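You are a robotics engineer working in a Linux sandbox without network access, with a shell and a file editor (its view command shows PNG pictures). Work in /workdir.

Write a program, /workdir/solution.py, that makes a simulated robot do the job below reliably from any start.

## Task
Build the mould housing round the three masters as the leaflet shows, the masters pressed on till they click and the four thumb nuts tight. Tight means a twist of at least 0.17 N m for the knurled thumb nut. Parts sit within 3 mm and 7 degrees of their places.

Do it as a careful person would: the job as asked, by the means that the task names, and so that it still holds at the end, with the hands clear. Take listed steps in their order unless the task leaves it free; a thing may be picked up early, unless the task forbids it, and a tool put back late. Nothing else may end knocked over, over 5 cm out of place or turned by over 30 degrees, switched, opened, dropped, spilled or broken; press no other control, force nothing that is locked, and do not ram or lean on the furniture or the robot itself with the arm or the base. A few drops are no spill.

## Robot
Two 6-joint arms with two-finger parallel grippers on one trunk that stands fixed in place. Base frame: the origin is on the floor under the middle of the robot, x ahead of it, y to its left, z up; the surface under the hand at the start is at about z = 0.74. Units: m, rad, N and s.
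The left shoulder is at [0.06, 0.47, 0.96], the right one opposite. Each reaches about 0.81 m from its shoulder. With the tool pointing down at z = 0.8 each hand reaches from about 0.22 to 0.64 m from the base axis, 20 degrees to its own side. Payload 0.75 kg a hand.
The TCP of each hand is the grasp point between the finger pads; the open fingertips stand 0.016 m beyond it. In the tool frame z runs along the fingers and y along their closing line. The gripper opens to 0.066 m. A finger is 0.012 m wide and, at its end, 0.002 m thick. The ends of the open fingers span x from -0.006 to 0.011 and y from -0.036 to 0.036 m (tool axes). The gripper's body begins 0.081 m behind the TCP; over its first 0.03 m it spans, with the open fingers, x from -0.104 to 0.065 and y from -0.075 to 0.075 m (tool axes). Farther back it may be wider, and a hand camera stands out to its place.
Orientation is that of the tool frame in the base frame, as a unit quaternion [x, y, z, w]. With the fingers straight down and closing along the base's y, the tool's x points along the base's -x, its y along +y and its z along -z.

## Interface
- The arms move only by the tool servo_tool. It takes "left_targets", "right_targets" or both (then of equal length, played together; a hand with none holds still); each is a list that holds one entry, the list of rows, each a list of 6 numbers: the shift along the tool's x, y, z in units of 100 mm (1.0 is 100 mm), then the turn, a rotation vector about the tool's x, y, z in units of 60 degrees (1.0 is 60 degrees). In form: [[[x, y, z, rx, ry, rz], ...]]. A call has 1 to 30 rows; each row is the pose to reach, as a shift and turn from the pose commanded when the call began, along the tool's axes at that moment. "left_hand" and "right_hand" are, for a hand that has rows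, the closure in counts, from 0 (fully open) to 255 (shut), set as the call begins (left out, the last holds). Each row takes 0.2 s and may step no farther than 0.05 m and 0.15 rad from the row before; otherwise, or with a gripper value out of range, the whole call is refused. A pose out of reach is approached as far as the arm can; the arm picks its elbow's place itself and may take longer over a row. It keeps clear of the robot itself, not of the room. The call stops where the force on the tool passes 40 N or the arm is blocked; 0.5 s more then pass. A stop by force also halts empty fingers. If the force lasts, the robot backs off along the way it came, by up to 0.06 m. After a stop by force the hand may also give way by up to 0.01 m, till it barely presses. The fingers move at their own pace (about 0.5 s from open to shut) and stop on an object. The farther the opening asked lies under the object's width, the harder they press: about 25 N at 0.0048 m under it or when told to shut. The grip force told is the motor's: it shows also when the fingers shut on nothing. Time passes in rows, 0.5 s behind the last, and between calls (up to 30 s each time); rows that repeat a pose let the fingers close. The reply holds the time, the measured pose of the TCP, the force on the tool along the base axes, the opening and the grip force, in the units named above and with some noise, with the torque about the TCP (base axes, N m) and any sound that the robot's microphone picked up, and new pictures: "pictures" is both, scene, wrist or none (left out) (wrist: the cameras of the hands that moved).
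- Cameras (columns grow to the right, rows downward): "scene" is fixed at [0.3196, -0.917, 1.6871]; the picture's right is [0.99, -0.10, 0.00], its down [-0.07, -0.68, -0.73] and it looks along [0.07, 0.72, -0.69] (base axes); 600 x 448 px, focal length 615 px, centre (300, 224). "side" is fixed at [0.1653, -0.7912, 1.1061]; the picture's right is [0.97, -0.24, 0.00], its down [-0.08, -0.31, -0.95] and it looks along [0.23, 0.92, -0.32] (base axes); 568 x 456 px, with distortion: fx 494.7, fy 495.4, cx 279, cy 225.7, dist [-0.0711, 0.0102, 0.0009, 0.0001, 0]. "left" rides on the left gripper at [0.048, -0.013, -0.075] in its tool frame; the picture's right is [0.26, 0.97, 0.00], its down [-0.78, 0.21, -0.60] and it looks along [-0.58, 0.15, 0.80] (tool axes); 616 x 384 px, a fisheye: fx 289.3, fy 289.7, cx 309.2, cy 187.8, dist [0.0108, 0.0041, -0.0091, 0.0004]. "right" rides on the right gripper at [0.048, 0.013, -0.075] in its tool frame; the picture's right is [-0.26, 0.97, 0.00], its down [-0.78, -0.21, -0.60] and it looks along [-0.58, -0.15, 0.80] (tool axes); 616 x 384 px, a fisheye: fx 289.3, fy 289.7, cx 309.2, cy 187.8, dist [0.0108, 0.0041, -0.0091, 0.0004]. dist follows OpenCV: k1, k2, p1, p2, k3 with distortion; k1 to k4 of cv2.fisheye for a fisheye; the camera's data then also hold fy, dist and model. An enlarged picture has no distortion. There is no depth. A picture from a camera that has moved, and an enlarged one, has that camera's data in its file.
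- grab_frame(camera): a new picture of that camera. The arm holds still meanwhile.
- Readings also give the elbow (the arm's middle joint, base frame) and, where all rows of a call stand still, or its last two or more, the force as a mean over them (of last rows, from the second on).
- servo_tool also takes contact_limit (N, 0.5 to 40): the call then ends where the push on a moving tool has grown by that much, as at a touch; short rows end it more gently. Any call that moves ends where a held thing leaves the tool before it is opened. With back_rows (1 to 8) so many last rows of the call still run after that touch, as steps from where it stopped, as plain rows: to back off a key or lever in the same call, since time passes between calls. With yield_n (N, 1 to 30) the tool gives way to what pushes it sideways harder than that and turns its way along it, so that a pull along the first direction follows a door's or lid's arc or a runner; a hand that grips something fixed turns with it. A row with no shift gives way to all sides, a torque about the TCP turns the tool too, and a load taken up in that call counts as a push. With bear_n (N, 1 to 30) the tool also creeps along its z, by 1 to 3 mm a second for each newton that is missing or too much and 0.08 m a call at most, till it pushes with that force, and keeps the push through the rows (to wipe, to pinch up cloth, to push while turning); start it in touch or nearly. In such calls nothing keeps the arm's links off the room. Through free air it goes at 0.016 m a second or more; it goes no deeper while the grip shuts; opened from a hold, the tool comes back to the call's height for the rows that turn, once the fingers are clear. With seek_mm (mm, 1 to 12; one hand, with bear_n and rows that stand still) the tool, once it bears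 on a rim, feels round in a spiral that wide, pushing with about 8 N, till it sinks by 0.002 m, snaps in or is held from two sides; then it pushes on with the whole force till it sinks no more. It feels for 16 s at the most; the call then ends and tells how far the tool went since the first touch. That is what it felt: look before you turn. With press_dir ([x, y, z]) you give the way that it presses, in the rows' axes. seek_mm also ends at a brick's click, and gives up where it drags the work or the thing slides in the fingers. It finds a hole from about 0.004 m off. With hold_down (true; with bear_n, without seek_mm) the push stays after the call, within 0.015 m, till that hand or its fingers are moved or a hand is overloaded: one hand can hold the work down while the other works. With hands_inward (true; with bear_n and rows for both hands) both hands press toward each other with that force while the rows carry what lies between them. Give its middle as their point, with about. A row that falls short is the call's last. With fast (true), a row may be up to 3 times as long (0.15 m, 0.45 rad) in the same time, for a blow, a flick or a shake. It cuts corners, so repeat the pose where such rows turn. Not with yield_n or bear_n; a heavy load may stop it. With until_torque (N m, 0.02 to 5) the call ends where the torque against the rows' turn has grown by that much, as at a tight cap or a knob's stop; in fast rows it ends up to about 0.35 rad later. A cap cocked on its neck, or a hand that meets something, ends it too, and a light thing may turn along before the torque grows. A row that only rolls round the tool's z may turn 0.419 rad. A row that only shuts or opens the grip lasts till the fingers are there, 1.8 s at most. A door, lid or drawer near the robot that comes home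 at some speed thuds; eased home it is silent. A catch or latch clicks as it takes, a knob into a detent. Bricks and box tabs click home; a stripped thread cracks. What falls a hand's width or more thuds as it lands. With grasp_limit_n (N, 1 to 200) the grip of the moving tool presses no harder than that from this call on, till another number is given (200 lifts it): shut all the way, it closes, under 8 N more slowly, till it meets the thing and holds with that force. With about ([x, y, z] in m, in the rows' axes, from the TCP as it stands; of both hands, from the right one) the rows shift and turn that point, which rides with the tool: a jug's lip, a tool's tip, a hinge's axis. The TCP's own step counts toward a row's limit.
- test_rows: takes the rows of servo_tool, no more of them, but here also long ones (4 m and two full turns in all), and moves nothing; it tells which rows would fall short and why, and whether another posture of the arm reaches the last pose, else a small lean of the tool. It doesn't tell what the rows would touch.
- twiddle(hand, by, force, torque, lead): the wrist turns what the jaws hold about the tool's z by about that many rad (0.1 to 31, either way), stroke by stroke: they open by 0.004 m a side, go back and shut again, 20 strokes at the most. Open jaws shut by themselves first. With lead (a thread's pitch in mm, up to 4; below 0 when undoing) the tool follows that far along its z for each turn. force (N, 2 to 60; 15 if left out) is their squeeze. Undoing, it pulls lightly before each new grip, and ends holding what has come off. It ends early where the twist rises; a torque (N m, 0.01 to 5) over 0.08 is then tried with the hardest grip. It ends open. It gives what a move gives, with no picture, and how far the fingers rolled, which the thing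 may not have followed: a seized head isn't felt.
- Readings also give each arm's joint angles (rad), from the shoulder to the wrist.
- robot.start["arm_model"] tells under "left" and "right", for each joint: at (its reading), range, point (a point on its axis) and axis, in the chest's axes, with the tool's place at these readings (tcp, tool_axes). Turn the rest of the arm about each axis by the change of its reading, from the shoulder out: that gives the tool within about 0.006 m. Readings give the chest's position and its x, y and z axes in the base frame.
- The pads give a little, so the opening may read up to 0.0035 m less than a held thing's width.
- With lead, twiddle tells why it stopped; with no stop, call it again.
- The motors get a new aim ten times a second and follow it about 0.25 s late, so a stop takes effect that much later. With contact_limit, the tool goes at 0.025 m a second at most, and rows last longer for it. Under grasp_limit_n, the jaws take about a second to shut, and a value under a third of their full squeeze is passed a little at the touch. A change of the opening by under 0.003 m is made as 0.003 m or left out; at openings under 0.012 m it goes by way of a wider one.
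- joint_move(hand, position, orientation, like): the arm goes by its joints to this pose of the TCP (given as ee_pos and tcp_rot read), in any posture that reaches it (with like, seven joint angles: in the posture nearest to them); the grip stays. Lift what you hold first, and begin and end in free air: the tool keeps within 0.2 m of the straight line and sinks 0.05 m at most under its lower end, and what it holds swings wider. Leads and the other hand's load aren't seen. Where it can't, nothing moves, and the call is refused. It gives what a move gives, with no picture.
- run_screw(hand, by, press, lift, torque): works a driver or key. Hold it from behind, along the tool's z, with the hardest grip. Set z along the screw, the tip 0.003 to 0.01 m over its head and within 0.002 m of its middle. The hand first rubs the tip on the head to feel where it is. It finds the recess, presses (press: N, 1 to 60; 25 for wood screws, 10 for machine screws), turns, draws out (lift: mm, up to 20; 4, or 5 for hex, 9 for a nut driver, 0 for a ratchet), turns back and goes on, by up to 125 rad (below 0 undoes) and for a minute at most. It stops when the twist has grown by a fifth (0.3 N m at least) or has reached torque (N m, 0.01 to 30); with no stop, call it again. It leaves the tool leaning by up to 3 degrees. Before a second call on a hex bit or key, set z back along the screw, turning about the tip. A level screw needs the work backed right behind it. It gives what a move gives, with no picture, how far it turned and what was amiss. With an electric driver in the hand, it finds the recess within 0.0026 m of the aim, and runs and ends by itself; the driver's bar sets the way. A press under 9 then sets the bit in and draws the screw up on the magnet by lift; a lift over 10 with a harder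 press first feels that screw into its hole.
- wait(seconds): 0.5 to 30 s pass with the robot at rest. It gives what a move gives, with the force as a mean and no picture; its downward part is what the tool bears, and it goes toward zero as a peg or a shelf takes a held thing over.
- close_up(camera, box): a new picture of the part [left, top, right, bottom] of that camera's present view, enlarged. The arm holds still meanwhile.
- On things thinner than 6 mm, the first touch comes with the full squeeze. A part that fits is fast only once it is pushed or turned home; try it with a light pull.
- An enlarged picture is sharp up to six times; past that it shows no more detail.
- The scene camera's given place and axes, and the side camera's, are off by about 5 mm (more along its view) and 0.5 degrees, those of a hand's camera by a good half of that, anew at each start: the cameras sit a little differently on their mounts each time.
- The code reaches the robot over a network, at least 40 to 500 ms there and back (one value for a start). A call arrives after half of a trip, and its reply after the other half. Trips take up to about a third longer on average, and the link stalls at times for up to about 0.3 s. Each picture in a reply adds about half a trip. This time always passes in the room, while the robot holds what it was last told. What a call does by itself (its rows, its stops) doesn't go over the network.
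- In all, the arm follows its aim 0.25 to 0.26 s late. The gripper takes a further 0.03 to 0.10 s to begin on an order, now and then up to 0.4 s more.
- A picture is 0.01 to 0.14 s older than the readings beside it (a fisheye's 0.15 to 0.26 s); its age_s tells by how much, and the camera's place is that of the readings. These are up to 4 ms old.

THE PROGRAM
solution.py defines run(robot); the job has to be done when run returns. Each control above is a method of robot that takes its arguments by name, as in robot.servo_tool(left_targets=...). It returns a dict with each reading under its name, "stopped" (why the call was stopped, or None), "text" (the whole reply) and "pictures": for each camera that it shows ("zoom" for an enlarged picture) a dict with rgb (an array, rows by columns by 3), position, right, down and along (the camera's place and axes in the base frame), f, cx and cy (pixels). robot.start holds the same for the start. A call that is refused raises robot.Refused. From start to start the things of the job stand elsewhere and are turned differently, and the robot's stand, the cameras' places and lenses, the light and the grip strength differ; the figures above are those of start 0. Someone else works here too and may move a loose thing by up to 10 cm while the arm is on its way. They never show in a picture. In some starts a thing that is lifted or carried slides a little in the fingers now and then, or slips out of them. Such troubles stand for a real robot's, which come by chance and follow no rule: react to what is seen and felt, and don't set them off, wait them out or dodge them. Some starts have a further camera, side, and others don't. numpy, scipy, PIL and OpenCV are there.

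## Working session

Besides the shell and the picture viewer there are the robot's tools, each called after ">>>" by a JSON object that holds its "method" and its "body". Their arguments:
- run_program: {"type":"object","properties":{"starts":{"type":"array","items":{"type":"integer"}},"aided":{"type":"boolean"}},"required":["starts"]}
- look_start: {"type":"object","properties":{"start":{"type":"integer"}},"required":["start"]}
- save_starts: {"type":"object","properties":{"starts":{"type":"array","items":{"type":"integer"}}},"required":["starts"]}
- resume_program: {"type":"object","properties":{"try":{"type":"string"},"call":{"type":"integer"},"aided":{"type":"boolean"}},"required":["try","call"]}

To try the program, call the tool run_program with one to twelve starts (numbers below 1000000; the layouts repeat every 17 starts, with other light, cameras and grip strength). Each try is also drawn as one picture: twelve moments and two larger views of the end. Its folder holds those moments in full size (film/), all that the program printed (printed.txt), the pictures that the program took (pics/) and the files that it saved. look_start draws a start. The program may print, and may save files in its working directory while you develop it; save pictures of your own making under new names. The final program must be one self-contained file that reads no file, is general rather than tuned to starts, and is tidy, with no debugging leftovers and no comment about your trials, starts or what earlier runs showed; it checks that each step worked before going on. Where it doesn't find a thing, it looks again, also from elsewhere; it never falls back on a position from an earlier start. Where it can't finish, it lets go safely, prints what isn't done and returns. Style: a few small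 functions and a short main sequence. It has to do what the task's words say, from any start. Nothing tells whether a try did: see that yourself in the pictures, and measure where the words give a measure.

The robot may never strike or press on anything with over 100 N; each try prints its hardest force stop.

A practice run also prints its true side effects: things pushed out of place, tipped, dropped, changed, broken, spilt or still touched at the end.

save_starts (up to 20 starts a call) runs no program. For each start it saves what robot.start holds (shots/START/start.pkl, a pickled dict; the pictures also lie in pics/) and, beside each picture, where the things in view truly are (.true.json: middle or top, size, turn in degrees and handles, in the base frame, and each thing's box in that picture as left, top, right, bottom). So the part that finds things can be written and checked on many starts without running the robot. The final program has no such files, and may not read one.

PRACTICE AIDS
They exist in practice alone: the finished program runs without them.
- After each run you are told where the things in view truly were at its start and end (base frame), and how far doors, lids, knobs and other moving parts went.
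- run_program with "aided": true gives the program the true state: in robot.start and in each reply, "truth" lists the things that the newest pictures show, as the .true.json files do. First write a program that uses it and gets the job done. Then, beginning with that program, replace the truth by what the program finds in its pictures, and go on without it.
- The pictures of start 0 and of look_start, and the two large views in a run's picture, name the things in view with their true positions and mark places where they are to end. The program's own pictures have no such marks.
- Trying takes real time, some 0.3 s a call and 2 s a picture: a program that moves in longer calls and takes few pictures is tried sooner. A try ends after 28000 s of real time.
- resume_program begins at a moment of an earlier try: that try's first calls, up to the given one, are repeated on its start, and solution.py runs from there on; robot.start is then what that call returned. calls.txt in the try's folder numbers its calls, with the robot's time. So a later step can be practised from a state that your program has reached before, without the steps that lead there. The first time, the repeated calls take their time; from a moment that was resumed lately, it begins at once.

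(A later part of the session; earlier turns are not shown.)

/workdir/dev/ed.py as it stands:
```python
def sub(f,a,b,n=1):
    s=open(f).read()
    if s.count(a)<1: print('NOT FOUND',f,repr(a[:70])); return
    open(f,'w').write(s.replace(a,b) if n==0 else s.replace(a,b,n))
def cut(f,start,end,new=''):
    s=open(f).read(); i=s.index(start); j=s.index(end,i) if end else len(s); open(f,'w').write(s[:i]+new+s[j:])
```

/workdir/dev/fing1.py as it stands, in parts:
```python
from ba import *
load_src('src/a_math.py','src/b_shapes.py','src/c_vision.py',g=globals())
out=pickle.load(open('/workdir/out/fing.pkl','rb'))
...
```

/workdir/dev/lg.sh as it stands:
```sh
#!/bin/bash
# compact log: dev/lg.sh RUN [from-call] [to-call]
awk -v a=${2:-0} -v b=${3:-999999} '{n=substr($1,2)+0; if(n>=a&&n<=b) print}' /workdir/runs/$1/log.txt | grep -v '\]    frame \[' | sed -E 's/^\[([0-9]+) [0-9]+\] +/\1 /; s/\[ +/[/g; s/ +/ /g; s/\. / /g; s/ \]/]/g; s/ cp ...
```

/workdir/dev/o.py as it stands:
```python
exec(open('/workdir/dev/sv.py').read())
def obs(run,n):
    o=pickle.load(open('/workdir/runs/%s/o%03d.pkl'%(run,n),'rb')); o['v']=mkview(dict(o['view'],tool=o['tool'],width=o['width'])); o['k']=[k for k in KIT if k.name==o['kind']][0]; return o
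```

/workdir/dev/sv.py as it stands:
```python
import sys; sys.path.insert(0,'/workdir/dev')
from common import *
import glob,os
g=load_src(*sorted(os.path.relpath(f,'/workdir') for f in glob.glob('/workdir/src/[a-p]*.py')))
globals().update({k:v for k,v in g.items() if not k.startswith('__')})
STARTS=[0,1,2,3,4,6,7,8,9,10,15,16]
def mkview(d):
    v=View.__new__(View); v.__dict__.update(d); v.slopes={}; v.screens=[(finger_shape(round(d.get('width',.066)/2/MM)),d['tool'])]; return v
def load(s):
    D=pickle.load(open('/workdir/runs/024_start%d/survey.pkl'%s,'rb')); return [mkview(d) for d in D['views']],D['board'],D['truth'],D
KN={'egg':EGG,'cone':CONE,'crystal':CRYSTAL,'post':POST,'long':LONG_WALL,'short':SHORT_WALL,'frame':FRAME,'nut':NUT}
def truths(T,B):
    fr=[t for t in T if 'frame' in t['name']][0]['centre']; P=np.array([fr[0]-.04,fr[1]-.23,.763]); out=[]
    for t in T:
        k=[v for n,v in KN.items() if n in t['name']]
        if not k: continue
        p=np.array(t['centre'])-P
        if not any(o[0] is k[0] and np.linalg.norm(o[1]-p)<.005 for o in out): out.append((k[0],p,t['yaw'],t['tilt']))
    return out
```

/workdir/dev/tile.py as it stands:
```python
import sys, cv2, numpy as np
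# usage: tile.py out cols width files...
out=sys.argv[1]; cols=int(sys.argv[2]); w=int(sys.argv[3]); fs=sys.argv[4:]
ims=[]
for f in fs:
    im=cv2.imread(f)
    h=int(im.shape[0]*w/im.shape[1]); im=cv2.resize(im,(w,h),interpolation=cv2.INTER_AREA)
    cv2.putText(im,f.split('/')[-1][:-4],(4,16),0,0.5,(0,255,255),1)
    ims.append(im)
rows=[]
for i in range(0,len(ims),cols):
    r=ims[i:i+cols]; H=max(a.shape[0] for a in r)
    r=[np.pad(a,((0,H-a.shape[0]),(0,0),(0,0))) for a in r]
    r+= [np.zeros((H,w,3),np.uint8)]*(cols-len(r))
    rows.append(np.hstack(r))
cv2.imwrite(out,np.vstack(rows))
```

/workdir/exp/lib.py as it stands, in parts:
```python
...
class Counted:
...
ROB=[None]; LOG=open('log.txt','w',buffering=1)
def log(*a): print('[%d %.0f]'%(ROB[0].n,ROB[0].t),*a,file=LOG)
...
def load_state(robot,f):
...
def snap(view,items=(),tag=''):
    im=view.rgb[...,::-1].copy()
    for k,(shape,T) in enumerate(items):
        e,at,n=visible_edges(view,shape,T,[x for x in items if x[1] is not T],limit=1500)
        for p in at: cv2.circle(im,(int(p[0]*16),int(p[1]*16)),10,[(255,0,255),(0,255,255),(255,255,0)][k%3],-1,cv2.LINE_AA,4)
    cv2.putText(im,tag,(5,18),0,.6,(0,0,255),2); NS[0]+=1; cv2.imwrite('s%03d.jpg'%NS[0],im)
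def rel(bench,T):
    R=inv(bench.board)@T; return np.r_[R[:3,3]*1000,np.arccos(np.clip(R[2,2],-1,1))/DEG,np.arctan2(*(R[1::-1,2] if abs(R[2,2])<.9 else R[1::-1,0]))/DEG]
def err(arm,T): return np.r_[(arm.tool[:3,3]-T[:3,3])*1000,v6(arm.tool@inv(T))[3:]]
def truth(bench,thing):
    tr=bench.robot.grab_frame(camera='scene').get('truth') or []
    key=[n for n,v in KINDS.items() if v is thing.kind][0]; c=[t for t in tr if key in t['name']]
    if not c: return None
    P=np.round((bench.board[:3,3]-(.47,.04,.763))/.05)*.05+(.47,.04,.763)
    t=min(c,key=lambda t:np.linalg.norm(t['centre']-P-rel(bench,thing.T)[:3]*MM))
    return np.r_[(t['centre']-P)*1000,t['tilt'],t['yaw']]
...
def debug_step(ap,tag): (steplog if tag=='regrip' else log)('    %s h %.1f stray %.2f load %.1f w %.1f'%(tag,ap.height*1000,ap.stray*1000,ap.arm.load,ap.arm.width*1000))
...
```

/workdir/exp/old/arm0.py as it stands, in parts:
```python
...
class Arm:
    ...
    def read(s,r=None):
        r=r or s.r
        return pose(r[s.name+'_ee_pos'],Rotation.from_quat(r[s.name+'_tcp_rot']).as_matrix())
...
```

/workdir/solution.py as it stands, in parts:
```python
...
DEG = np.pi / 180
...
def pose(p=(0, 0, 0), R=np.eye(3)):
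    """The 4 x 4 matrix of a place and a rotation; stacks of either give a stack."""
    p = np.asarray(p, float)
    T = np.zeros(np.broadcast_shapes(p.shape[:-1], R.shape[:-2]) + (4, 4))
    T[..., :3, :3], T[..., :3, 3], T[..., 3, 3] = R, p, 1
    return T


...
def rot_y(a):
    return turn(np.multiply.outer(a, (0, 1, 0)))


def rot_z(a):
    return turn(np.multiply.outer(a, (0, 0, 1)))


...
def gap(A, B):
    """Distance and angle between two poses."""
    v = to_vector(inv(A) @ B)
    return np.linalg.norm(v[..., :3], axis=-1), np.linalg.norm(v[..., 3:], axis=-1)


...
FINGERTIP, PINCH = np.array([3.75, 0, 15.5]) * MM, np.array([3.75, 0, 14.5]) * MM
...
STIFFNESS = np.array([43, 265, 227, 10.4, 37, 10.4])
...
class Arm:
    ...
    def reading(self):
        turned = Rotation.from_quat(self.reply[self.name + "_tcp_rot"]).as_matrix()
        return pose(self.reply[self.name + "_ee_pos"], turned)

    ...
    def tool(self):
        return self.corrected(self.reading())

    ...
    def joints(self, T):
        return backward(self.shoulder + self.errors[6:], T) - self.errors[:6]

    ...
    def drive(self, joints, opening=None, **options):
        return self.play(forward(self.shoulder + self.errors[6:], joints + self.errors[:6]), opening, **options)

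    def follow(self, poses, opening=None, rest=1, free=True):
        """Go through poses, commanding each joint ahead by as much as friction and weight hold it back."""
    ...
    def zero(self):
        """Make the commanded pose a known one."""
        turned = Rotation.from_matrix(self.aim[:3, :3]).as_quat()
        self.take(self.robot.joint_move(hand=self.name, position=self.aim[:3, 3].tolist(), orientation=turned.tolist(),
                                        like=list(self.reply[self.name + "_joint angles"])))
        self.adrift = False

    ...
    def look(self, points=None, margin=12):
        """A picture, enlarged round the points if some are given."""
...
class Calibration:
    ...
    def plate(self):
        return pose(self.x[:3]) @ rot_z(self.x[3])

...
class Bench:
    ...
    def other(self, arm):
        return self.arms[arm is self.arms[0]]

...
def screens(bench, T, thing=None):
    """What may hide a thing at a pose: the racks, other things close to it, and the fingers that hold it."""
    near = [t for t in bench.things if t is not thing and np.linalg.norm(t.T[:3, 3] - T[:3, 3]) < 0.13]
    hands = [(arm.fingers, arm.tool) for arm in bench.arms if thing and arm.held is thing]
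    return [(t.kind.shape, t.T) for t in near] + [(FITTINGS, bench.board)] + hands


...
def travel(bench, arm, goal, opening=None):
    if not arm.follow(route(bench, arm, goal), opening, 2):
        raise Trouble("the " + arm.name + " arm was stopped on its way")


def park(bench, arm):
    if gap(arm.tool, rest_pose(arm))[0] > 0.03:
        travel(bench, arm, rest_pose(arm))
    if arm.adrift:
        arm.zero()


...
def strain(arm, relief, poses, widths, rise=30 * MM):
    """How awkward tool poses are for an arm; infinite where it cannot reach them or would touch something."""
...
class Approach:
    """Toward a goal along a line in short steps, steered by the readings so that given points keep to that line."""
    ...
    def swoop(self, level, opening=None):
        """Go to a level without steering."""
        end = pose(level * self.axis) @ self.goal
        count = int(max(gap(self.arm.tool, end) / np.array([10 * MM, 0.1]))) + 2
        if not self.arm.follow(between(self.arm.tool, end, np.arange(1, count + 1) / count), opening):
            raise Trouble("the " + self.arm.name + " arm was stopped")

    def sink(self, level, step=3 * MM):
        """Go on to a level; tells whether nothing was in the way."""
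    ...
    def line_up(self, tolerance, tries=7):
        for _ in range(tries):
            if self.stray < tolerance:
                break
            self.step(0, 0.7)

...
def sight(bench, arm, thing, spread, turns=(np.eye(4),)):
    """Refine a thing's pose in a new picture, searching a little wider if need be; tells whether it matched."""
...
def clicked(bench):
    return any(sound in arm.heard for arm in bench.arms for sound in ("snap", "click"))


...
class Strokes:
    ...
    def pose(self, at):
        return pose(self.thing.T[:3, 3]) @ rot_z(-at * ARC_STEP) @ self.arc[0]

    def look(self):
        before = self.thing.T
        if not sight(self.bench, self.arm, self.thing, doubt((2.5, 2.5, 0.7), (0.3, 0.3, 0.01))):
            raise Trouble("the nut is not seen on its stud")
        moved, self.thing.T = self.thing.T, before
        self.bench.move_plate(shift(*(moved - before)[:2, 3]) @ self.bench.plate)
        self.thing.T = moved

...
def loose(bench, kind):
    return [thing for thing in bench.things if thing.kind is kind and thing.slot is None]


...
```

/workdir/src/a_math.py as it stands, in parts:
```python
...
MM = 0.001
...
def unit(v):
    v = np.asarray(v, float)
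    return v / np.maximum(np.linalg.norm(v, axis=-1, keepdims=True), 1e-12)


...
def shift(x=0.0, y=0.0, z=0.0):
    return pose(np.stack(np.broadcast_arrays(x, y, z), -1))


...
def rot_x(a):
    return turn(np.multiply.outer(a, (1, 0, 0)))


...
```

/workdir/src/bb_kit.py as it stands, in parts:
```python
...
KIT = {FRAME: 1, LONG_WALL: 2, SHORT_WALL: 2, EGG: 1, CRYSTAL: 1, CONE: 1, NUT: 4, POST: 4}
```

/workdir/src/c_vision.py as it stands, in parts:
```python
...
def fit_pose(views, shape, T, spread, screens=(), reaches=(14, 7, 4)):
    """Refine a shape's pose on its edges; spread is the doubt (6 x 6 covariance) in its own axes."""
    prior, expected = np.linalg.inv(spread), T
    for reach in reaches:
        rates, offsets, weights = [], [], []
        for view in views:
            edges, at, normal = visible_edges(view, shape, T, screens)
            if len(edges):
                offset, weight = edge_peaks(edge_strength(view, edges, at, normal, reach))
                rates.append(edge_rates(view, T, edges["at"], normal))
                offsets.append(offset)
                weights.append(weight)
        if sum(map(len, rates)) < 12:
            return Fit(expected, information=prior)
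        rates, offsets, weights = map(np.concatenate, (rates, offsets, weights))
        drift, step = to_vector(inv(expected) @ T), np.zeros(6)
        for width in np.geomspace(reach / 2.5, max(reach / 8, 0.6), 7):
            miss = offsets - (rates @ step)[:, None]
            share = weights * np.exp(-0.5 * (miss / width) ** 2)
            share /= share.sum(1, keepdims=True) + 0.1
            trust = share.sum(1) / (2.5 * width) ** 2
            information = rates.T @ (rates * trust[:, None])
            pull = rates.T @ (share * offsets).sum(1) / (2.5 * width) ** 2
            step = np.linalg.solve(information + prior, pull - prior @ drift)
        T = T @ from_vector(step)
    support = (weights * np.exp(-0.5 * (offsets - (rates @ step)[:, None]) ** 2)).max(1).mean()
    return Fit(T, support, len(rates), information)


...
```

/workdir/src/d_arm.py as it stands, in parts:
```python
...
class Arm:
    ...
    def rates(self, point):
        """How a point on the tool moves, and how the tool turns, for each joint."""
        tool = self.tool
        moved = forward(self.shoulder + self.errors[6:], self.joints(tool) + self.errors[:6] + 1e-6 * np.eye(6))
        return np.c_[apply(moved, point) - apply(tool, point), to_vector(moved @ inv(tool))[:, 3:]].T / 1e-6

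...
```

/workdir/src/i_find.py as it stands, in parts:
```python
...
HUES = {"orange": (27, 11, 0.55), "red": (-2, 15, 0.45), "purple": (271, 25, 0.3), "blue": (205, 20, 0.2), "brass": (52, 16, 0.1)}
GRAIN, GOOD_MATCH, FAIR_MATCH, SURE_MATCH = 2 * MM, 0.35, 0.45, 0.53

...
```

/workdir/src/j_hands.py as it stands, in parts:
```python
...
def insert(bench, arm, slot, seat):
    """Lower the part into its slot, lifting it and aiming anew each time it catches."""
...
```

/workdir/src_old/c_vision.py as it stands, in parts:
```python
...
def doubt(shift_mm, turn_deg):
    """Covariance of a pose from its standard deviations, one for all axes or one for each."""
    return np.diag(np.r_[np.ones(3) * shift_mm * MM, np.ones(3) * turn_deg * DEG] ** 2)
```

```bash
cd /workdir; ls runs/025_start3 | grep -v -E '^(o|s)[0-9]+' ; cat runs/025_start3/printed.txt; for s in 3 10 16 8 11; do echo "== $s"; dev/lg.sh 025_start$s | awk '/slot 1/,/slot 2/' | grep -E 'seat|gate|end|press|heard|STOP|TROUBLE|crystal fit' | head -42; done
```

```text
calls.txt
film
film.png
log.txt
pics
printed.txt
solution.py
state0.pkl
state1.pkl
state2.pkl
state3.pkl
steps.txt
survey103.pkl
survey186.pkl
survey370.pkl
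survey423.pkl
survey479.pkl
survey70.pkl
Mishap: the egg is not where it was
Mishap: the egg is not seen in its place
Mishap: the crystal does not click
Mishap: the crystal does not click
Mishap: the crystal does not click
DONE
calls 606 time 1018 cpu 61
== 3
207 8 crystal fit [-117.8 55.3 -0.4 90.7 -105.5] sup 0.37 215 change [-0.8 0.4 0.3 0.7 -0.5 -0.1]
237 11 crystal fit [-144.5 -4.2 6.4 0.3 105.2] sup 0.41 159 change [0.1 0.1 0.4 0.1 0.2 -0.1]
241 12 crystal fit [-144 -5.4 6.9 1.4 105.3] sup 0.42 150 change [-1.2 -0.1 0.4 0.2 1.2 0.1]
257 seat left lean 15 [0 0 18.5]
274 gate h 3.1 stray 0.96 load -0.4 w 21.3
279 end h 3.4 stray 0.49 load 0.1 w 21.3
294 gate h 2.7 stray 0.08 load 0.9 w 21.3
300 end h 0.7 stray 0.20 load 0.3 w 21.3
308 18 crystal fit [-0.7 0.1 18.6 0.3 120.2] sup 0.41 150 change [0.4 0.4 0.1 0.2 0.2 0.2]
310 19 crystal fit [-0.7 -0 18.6 0.2 120.1] sup 0.45 88 change [-0.1 0 0 -0.1 -0.1 -0.1]
332 press 4 h 1.1 stray 3.37 load 12.3 w 14.9
333 press 8 h 1.1 stray 2.81 load 16.2 w 14.9
334 press 12 h 1.0 stray 2.89 load 18.5 w 14.9
335 press 16 h 0.9 stray 2.83 load 21.0 w 14.9
336 press 20 h 0.8 stray 2.60 load 26.5 w 15.1
337 press 24 h 0.8 stray 2.50 load 29.4 w 15.1
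338 press 28 h 0.8 stray 2.23 load 33.6 w 14.9
341 TROUBLE fill:1877 < persist:1916 the crystal does not click
372 20 crystal fit [-1.1 -1.3 18.6 0.4 118.7] sup 0.09 179 change [-0.9 0.9 -0 0.1 0.1 -1.4]
385 press 4 h 2.0 stray 1.98 load 6.5 w 13.5
386 press 8 h 1.9 stray 2.64 load 10.0 w 13.5
387 press 12 h 1.6 stray 2.89 load 13.5 w 13.8
388 press 16 h 1.7 stray 3.85 load 16.3 w 14.3
389 press 20 h 1.1 stray 4.74 load 20.6 w 14.6
390 press 24 h 0.8 stray 5.50 load 24.9 w 15.4
391 STOP servo_tool stopped in row 4 (left hand): the held thing left the tool
393 TROUBLE fill:1877 < persist:1916 the crystal does not click
425 21 crystal fit [-1.1 -0.4 18.7 0.2 123.2] sup 0.15 204 change [-0.1 0.5 0 0 -0.1 3.1]
437 press 4 h 1.8 stray 0.80 load 6.7 w 14.3
438 press 8 h 1.6 stray 1.14 load 10.2 w 14.3
439 press 12 h 1.2 stray 2.10 load 12.8 w 14.6
440 press 16 h 1.0 stray 2.49 load 15.9 w 15.1
441 press 20 h 0.8 stray 3.39 load 20.4 w 15.4
442 press 24 h 0.8 stray 3.66 load 23.8 w 15.4
443 press 28 h 0.5 stray 3.88 load 26.3 w 15.7
444 press 32 h 0.4 stray 4.16 load 30.8 w 15.7
445 press 36 h 0.4 stray 4.35 load 32.9 w 15.9
446 STOP servo_tool stopped in row 5 (left hand): the held thing left the tool
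448 TROUBLE fill:1877 < persist:1916 the crystal does not click
481 22 crystal fit [-0.8 1.7 18.7 0.2 124.5] sup 0.41 182 change [1.6 -0.8 0.1 -0.1 -0.3 4.4]
490 heard: snap
== 10
204 11 crystal fit [-131.5 -5.3 -0.3 90.6 -78.1] sup 0.46 210 change [0.1 0.4 0.7 0.6 -0.2 0.2]
234 14 crystal fit [-154.2 -23.6 7 0.3 120] sup 0.44 154 change [-0.4 0.1 1 0.3 0.1 -0.2]
238 15 crystal fit [-154.3 -24 6.8 0.5 120] sup 0.44 135 change [-0.3 0.2 -0.1 -0.4 0.4 0]
252 seat left lean 29 [0 0 18.5]
268 gate h 6.2 stray 1.64 load 1.1 w 21.3
280 end h -0.4 stray 0.88 load 4.6 w 21.3
288 19 crystal fit [-0.2 0.2 18.5 0.1 179.7] sup 0.40 135 change [-0 -0.3 -0 0.1 0 -0.3]
290 20 crystal fit [-0.2 0.1 18.5 0.1 179.8] sup 0.37 86 change [-0.1 0.1 -0 0 -0 0.1]
300 heard: snap
== 16
280 9 crystal fit [-136.4 99.3 7.1 0.4 -0.1] sup 0.51 148 change [-0.8 -1 1.1 -0.3 0.2 -2]
294 seat left lean 15 [0 0 18.5]
303 gate h 6.0 stray 0.44 load 1.3 w 21.5
313 end h 0.3 stray 0.70 load 3.0 w 21.3
321 13 crystal fit [-0.3 0.3 18.7 0.3 119.7] sup 0.45 148 change [-0.1 -0.7 0.2 -0 0.3 -0.3]
323 14 crystal fit [-0.4 0.4 18.7 0.2 119.6] sup 0.39 86 change [0.1 0 0 0 -0 -0.1]
334 heard: snap
== 8
== 11
```

```bash
cd /workdir; f(){ awk -v a=$2 -v b=$3 '{n=substr($1,2)+0; if(n>=a&&n<=b) print}' runs/025_start$1/steps.txt | sed -E 's/\[ +/[/g; s/ +/ /g'; }; echo 3; f 3 320 331; f 3 481 493; echo 10; f 10 290 303; echo 16; f 16 323 337; sed -n 488,493p runs/025_start3/calls.txt | cut -c1-250
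```

```text
3
[320] l dz -2.0 h 2.1 miss [1.4 -1.2] rot [-0.5 -0.3 0.4] load 5.5 w 14.6
[321] l dz -2.0 h 2.3 miss [1.8 -1.7] rot [-0.7 -0.4 0.4] load 6.1 w 14.6
[322] l dz -2.0 h 2.2 miss [-0.6 -7.9] rot [-1.2 -1. -0.4] load 5.6 w 14.6
[323] l dz -2.0 h 1.4 miss [1.1 -7.1] rot [-1. -1.3 -0.3] load 5.3 w 14.6
[324] l dz -2.0 h 0.7 miss [2.8 -5.1] rot [-0.8 -1.3 -0.3] load 6.6 w 14.6
[325] l dz -2.0 h 0.3 miss [3.2 -5.3] rot [-0.9 -1.2 -0. ] load 9.0 w 14.6
[326] l dz -2.0 h -0.2 miss [3.2 -5.5] rot [-0.7 -1.1 -0.1] load 9.2 w 14.6
[327] l dz -1.8 h -0.2 miss [3.3 -5.8] rot [-0.8 -1.1 -0.1] load 10.0 w 14.6
[328] l dz -1.8 h -0.8 miss [3.7 -6. ] rot [-0.9 -1.3 0.2] load 10.6 w 14.6
[329] l dz -1.2 h -0.8 miss [3.6 -5.9] rot [-0.9 -1.2 0.4] load 10.8 w 14.6
[330] l dz -1.2 h -0.8 miss [3.6 -5.9] rot [-0.8 -1.3 0. ] load 11.4 w 14.6
[331] l dz 8.1 h 0.5 miss [2.3 -4. ] rot [-0.5 -1. -0.2] load 7.1 w 14.9
[483] l dz -3.0 h 17.8 miss [1.2 0.8] rot [-0.2 -0.3 0.1] load 2.0 w 14.6
[484] l dz -3.0 h 14.3 miss [-0.4 -0.1] rot [-0.4 0.3 0.4] load 2.3 w 14.6
[485] l dz -3.0 h 11.5 miss [0. -0.4] rot [-0.3 -0. 0.2] load 1.5 w 14.6
[486] l dz -3.0 h 6.0 miss [-1.6 0.9] rot [0.1 0.4 -0.2] load 1.5 w 14.6
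[487] l dz -3.0 h 3.1 miss [-0.6 0.1] rot [-0. -0.1 -0.1] load 1.7 w 14.6
[488] l dz -2.0 h 3.8 miss [0.8 -1.4] rot [-0.3 -0.6 -0. ] load 3.1 w 14.6
[489] l dz -2.0 h 2.2 miss [0.7 -1.1] rot [-0.3 -0.6 -0. ] load 3.2 w 14.6
[490] l dz -2.0 h 2.6 miss [-0.3 -3.4] rot [-0.3 -0.5 -0.3] load 3.9 w 14.3
[491] l dz -2.0 h 0.9 miss [0.4 -1.5] rot [-0.3 -0.4 -0.2] load 5.0 w 14.3
[492] l dz -2.0 h 0.8 miss [0.4 -1.4] rot [-0.3 -0.4 -0.2] load 5.9 w 14.3
[493] l dz -2.0 h 0.6 miss [0.5 -1.4] rot [-0.3 -0.4 -0.2] load 8.5 w 14.3
10
[292] l dz -3.0 h 15.1 miss [1. -0.2] rot [-0.3 -0.1 0.1] load 2.4 w 14.3
[293] l dz -3.0 h 10.9 miss [0.1 0.2] rot [-0.2 0.1 -0. ] load 2.7 w 14.3
[294] l dz -3.0 h 8.1 miss [-0.1 -0.1] rot [-0.2 0.2 -0.1] load 3.0 w 14.3
[295] l dz -3.0 h 5.1 miss [-0.1 -0.2] rot [-0.2 0.2 -0.2] load 2.9 w 14.3
[296] l dz -2.1 h 3.4 miss [-0.4 -0.2] rot [-0.1 0.2 -0.3] load 2.4 w 14.3
[297] l dz -2.0 h 2.5 miss [0. 0.1] rot [-0. -0.2 0.1] load 4.5 w 14.6
[298] l dz -2.0 h 2.4 miss [0.1 0.1] rot [0.1 -0.3 0.2] load 5.5 w 14.6
[299] l dz -2.0 h 2.2 miss [0.6 0. ] rot [0.1 -0.3 0.2] load 6.7 w 14.6
[300] l dz -2.0 h 1.9 miss [6.1 3.3] rot [-0.2 -0.7 0.5] load 6.1 w 14.0
[301] l dz -2.0 h 1.3 miss [6.1 2.5] rot [-0.6 -0.7 0.5] load 5.6 w 13.7
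[302] l dz -2.0 h 0.9 miss [6.5 1.8] rot [-0.9 -0.8 0.6] load 6.9 w 14.0
[303] l dz -2.0 h 0.4 miss [6.7 1.5] rot [-0.8 -0.7 0.3] load 8.7 w 14.0
16
[325] l dz -3.0 h 13.7 miss [0.1 0.5] rot [-0.1 -0.3 0.2] load 2.5 w 14.3
[326] l dz -3.0 h 9.6 miss [-0.3 1.1] rot [0.1 -0.3 0.2] load 2.0 w 14.3
[327] l dz -3.0 h 6.4 miss [-1.2 0.3] rot [0.2 -0.1 -0.2] load 1.4 w 14.3
[328] l dz -3.0 h 4.2 miss [-0.8 -0.2] rot [0. -0.3 -0.3] load 2.9 w 14.3
[329] l dz -1.2 h 2.9 miss [0.7 -0.3] rot [-0.1 -0.7 -0.1] load 1.6 w 14.4
[330] l dz -2.0 h 2.8 miss [0.3 -0.4] rot [-0.2 -0.6 0. ] load 3.6 w 14.6
[331] l dz -2.0 h 2.5 miss [-0. -0.9] rot [-0.2 -0.4 -0. ] load 3.8 w 14.6
[332] l dz -2.0 h 2.1 miss [0.2 -1.2] rot [-0.3 -0.3 0. ] load 5.8 w 14.6
[333] l dz -2.0 h 2.2 miss [1. -1.2] rot [-0.5 -0.6 0. ] load 5.8 w 14.6
[334] l dz -2.0 h 2.3 miss [0.6 -5.5] rot [-0.9 -1.1 0. ] load 5.7 w 14.2
[335] l dz -2.0 h 1.3 miss [1.6 -5.2] rot [-0.7 -1.2 0.1] load 5.8 w 14.3
[336] l dz 8.0 h 1.2 miss [1.3 -5. ] rot [-0.7 -1.1 0. ] load 0.9 w 14.6
488 862.2 s servo_tool
489 863.2 s servo_tool
490 864.7 s servo_tool
491 865.6 s servo_tool
492 866.6 s servo_tool
493 867.6 s servo_tool
```

```bash
cd /workdir; python3 dev/tile.py out/t.jpg 4 400 runs/025_start3/s018.jpg runs/025_start3/s019.jpg runs/025_start3/s020.jpg runs/025_start3/s021.jpg runs/025_start3/s022.jpg runs/025_start10/s020.jpg runs/025_start16/s014.jpg runs/025_start0/s019.jpg
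```

```text
(no output)
```

View /workdir/out/t.jpg

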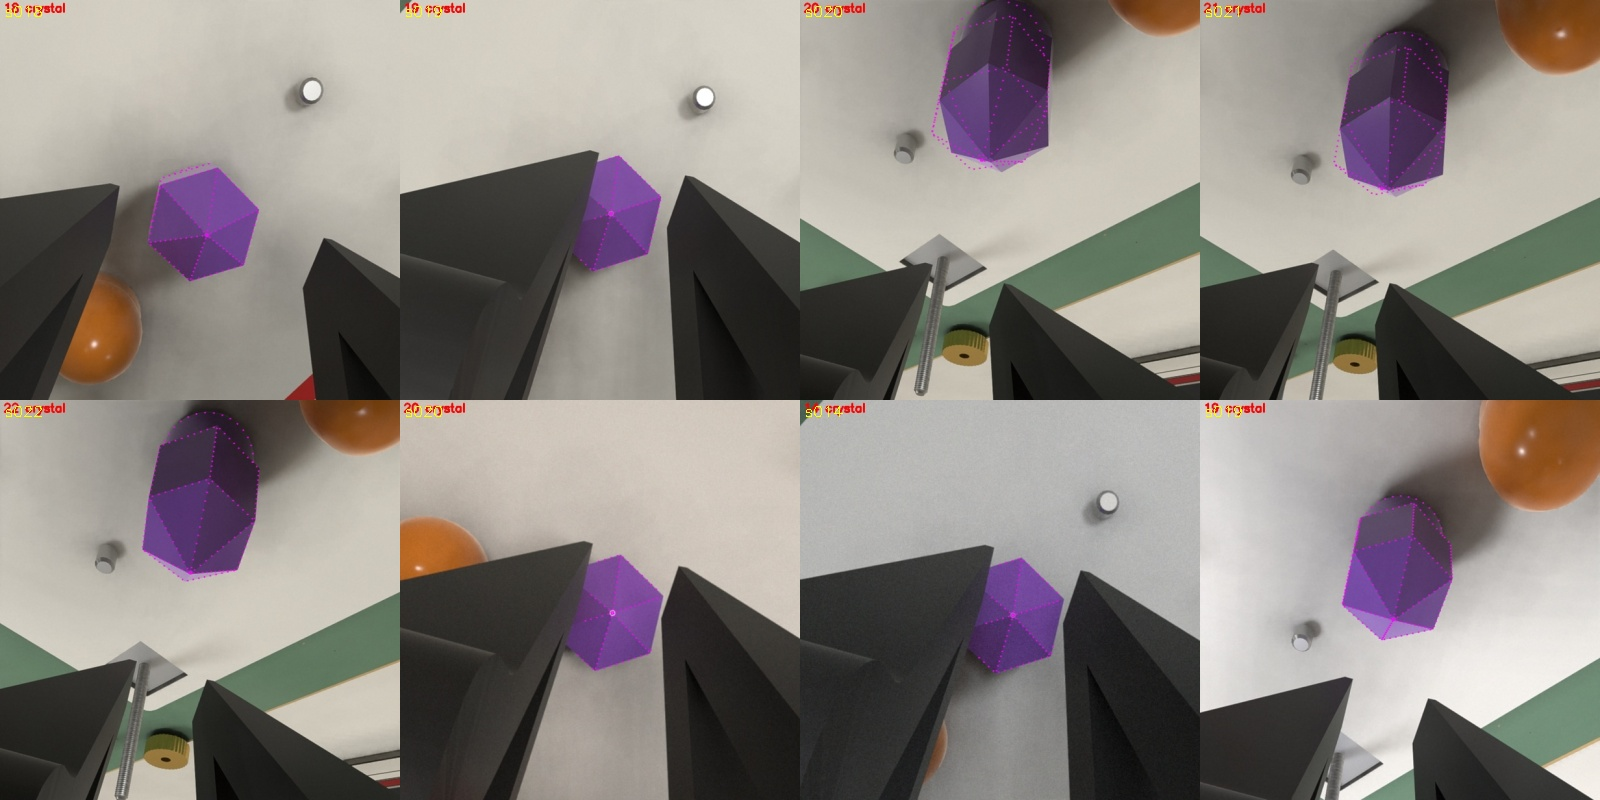

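```bash
cd /workdir; python3 - <<'EOF'
import sys; sys.path.insert(0,'dev')
from ed import *
sub('src/c_vision.py','''        rates, offsets, weights = [], [], []
        for view in views:''','''        rates, offsets, weights, tones = [], [], [], []
        for view in views:''')
sub('src/c_vision.py','''                weights.append(weight)
''','''                weights.append(weight)
                tones.append(edges["tone"])
''')
sub('src/c_vision.py','''rates, offsets, weights = map(np.concatenate, (rates, offsets, weights))''','''rates, offsets, weights, tones = map(np.concatenate, (rates, offsets, weights, tones))''')
sub('src/c_vision.py','''    support = (weights * np.exp(-0.5 * (offsets - (rates @ step)[:, None]) ** 2)).max(1).mean()
''','''    leeway = np.maximum(0.3 * MM * np.linalg.norm(rates[:, :3], axis=1), 1)[:, None]
    found = (weights * np.exp(-0.5 * ((offsets - (rates @ step)[:, None]) / leeway) ** 2)).max(1)
    support = np.average(found, weights=np.where((tones == 0) & (leeway[:, 0] > 1), 0.3, 1))
''')
EOF
cat > dev/t_sup.py <<'EOF'
exec(open('/workdir/dev/o.py').read())
import collections
rng=np.random.default_rng(0); R=collections.defaultdict(lambda:[[],[],[]])
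for f in sorted(glob.glob('/workdir/runs/%s_*/o*.pkl'%sys.argv[1])):
    run=f.split('/')[-2]; o=obs(run,int(f[-7:-4])); v,k=o['v'],o['k']
    cov=[([q for q in KIT if q.name==nm][0].shape,T) for nm,T in o['things'] if np.linalg.norm(T[:3,3]-o['T'][:3,3])<.13 and not o['held']]
    sp=doubt(1.5,3); a=fit_pose([v],k.shape,o['T'],sp,cov,(14,7,4)).support
    b=fit_pose([v],k.shape,shift(*(unit(rng.normal(size=2))*.014))@o['T'],sp,cov,(14,7,4)).support
    c=fit_pose([v],k.shape,o['T']@rot_x(1.2),sp,cov,(14,7,4)).support
    for l,x in zip(R[k.name],(a,b,c)): l.append(x)
    if a<.45: print(run,f[-7:-4],k.name,'%.2f'%a)
for n,r in R.items(): print(n,len(r[0]),*[np.percentile(x,[0,10,50,90,100]).round(2) for x in r])
EOF
python3 dev/t_sup.py 025
```

```text
025_start0 005 egg 0.39
025_start0 013 crystal 0.38
025_start0 016 crystal 0.38
025_start0 020 crystal 0.37
025_start0 021 crystal 0.01
025_start10 011 crystal 0.43
025_start3 001 egg 0.00
025_start3 008 crystal 0.43
025_start3 020 crystal 0.15
025_start3 021 crystal 0.20
025_start3 022 crystal 0.42
025_start8 008 egg 0.00
egg 35 [0.   0.52 0.62 0.77 0.81] [0.   0.01 0.03 0.08 0.17] [0.   0.03 0.1  0.22 0.37]
crystal 41 [0.01 0.38 0.51 0.59 0.63] [0.01 0.01 0.02 0.06 0.15] [0.02 0.05 0.08 0.12 0.22]
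cone 14 [0.56 0.59 0.78 0.86 0.87] [0.   0.01 0.03 0.12 0.14] [0.01 0.01 0.03 0.04 0.21]
```

```bash
cd /workdir; python3 - <<'EOF'
import sys; sys.path.insert(0,'dev')
from ed import *
sub('src/i_find.py','2 * MM, 0.35, 0.45, 0.53','2 * MM, 0.3, 0.45, 0.53')
EOF
cat > exp/p1.py <<'EOF'

def press_test(bench, thing, GAP, LEANS, SIDE=None):
    kind, relief = thing.kind, bench.relief(thing)
    holds = np.array([shift(z=kind.half[2]) @ rot_y(np.pi + a * DEG) @ pose(-FINGERTIP) for a in LEANS])
    holds = (rot_z(np.arange(24) * 15 * DEG)[:, None] @ holds).reshape(-1, 4, 4)
    costs = [strain(arm, relief, thing.T @ holds, 0) + 4 * (1 + holds[:, 2, 2]) for arm in bench.arms]
    costs += np.array([0.15 * gap(arm.tool, thing.T @ holds)[1] + 3 * gap(arm.tool, thing.T)[0] for arm in bench.arms])
    side, number = np.unravel_index(costs.argmin(), costs.shape)
    arm = bench.arms[side]
    log('press with',arm.name,'lean %.0f'%(np.arccos(-holds[number][2,2])/DEG),arm.joints(thing.T@holds[number]))
    park(bench, bench.other(arm))
    travel(bench, arm, shift(z=25 * MM) @ thing.T @ holds[number], 30*MM)
    sight(bench, arm, thing, doubt((1.5, 1.5, 0.3), (1, 1, 0.01 if kind.round else 2)))
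    approach = Approach(arm, thing.T @ holds[number])
    approach.swoop(12 * MM, GAP)
    approach.sink(3 * MM)
    approach.line_up(0.5 * MM, 4)
    def see(tag):
        debug_step(approach,tag); v=arm.look(thing.corners,25); f=fit_pose([v],kind.shape,thing.T,doubt(1.5,4),screens(bench,thing.T,thing),(24,14,7,4))
        snap(v,[(kind.shape,f.T)],tag); log('      seen',rel(bench,f.T),'%.2f'%f.support,'truth',truth(bench,thing),'miss',err(arm,approach.goal),'F',arm.reply[arm.name+'_force'])
    see('gate')
    approach.sink(-3 * MM, 2 * MM)
    see('touch')
    aim, give = arm.joints(arm.target), -arm.rates(FINGERTIP)[2] / STIFFNESS
    for force in range(4, 41, 4):
        if clicked(bench) or approach.stray > 6 * MM or arm.load > 34 or not arm.drive(aim + np.outer([force - 2, force], give)):
            break
        see("press %d" % force)
    arm.follow(arm.tool[None], rest=2)
    approach.swoop(25 * MM)
    see('after')
def run(robot):
    robot=ROB[0]=Counted(robot)
    bench,slots=load_state(robot,'/workdir/runs/'+RESUME)
    for a in bench.arms: a.aim=a.reading(); a.zero()
    t=loose(bench,slots[SLOT].kind)[0]; t.T=bench.plate@slots[SLOT].T; t.slot=slots[SLOT]
    press_test(bench,t,GAP,LEANS)
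EOF
cat > mkx.sh <<'EOF'
#!/bin/bash
# ./mkx.sh exp/file.py ["python statements appended"]
cd /workdir; cat src/[a-p]*.py exp/lib.py $1 > solution.py; echo "$2" >> solution.py; python3 -m py_compile solution.py && echo built
EOF
chmod +x mkx.sh; ./mkx.sh exp/p1.py "RESUME='025_start0/state1.pkl'; SLOT=1; GAP=0; LEANS=(0,15,-15,30,-30)"
```

```text
built
```

>>> {"method": "resume_program", "body": {"try": "025_start0", "call": 336, "aided": true}}

```text
start 0: the program ran to its end; ended at 631 s after 35 calls; force stops 0; side effects: none; picture: runs/026_start0/film.png
truly, at the start (base frame, m): slotted corner post middle [0.373, 0.266, 0.775], turned -26.0 degrees; slotted corner post middle [0.422, 0.323, 0.775], turned -89.0 degrees; slotted corner post middle [0.337, 0.173, 0.775], turned -44.0 degrees; slotted corner post middle [0.256, 0.027, 0.752], turned 28.0 degrees; long acrylic wall middle [0.55, -0.185, 0.773], turned -90.0 degrees; long acrylic wall middle [0.495, -0.185, 0.773], turned -90.0 degrees; short acrylic wall middle [0.44, -0.185, 0.773], turned -90.0 degrees; short acrylic wall middle [0.385, -0.185, 0.773], turned -90.0 degrees; black clamp frame middle [0.51, 0.27, 0.766], turned -90.0 degrees; orange egg master middle [0.339, -0.024, 0.762], turned -140.0 degrees; purple crystal master middle [0.363, 0.125, 0.762], turned -96.0 degrees; red cone master middle [0.375, 0.028, 0.759], turned -31.0 degrees; knurled thumb nut middle [0.441, -0.086, 0.757], turned -24.0 degrees; knurled thumb nut middle [0.38, -0.097, 0.757], turned 117.0 degrees; knurled thumb nut middle [0.487, -0.296, 0.757], turned 159.0 degrees; knurled thumb nut middle [0.364, -0.339, 0.746], turned -122.0 degrees
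truly, at the end (base frame, m): slotted corner post middle [0.373, 0.266, 0.775], turned -26.0 degrees; slotted corner post middle [0.422, 0.323, 0.775], turned -89.0 degrees; slotted corner post middle [0.337, 0.173, 0.775], turned -43.0 degrees; slotted corner post middle [0.256, 0.027, 0.752], turned 28.0 degrees; long acrylic wall middle [0.55, -0.185, 0.773], turned -90.0 degrees; long acrylic wall middle [0.495, -0.185, 0.773], turned -90.0 degrees; short acrylic wall middle [0.44, -0.185, 0.773], turned -90.0 degrees; short acrylic wall middle [0.385, -0.185, 0.773], turned -90.0 degrees; black clamp frame middle [0.51, 0.27, 0.766], turned -90.0 degrees; orange egg master middle [0.47, 0.08, 0.78], turned -161.0 degrees; purple crystal master middle [0.47, 0.04, 0.781], turned -89.0 degrees; red cone master middle [0.375, 0.028, 0.759], turned -31.0 degrees; knurled thumb nut middle [0.441, -0.086, 0.757], turned -23.0 degrees; knurled thumb nut middle [0.38, -0.097, 0.757], turned 117.0 degrees; knurled thumb nut middle [0.487, -0.296, 0.757], turned 159.0 degrees; knurled thumb nut middle [0.364, -0.339, 0.746], turned -122.0 degrees
```

```bash
cd /workdir; dev/lg.sh 026_start0; ls runs/026_start0/s0*.jpg | wc -l; python3 dev/tile.py out/t.jpg 4 350 runs/026_start0/s0*.jpg
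```

```text
172 press with left lean 15 [-0.8 0.8 1.1 -0.1 0.9 0.3]
175 1 crystal fit [0.4 0.1 19 0.4 1.2] sup 0.46 217 change [0.4 0.4 0.5 0.3 0.3 1.2]
181 gate h 1.2 stray 0.41 load 2.6 w 0.0
183 seen [0.5 0.1 19.2 0.1 1.3] 0.43 truth [0 0 19 0 -89.] miss [-0.2 0.4 1.2 -0 -0.1 0.1] F [0.3, -0.1, 2.6]
187 touch h 0.6 stray 0.19 load 4.7 w 0.0
189 seen [0.8 -0.1 18.7 0.8 1.2] 0.42 truth [1 0 19 0 -89.] miss [0.1 0.1 0.6 0.1 -0.1 0.1] F [-1.8, 1.6, 4.7]
190 press 4 h 0.6 stray 0.32 load 6.6 w 0.0
192 seen [0.7 -0.2 18.8 0.3 1.3] 0.43 truth [0 0 19 0 -89.] miss [-0.2 0.2 0.6 0.2 0 0.1] F [-3.1, 1.6, 6.6]
193 press 8 h 0.6 stray 0.64 load 9.7 w 0.0
195 seen [0.6 0.1 18.8 0.2 1.2] 0.41 truth [0 0 19 0 -89.] miss [-0.2 0.5 0.6 0.4 0.1 -0] F [-0.9, -0.1, 9.7]
196 press 12 h 0.4 stray 1.68 load 13.6 w 0.0
198 seen [0.6 0.8 18.6 1.6 1.2] 0.41 truth [0 1 19 2 -89.] miss [-0.5 1.4 0.4 0.7 -0 -0.1] F [-2.0, 3.0, 13.6]
199 heard: snap
199 press 16 h -0.9 stray 1.73 load 15.1 w 0.0
201 seen [0.3 0.4 17.6 0.8 1.1] 0.40 truth [0 0 18 1 -89.] miss [-0.9 1.2 -0.9 1 -0 -0.3] F [-1.4, 0.6, 15.1]
203 after h 20.8 stray 1.83 load -2.8 w 0.0
205 seen [0.2 0.5 18.2 0.3 1.2] 0.44 truth [0 0 18 0 -89.] miss [-1.8 0 20.8 0.5 0.1 -0.2] F [3.4, -2.8, -2.8]
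8
```

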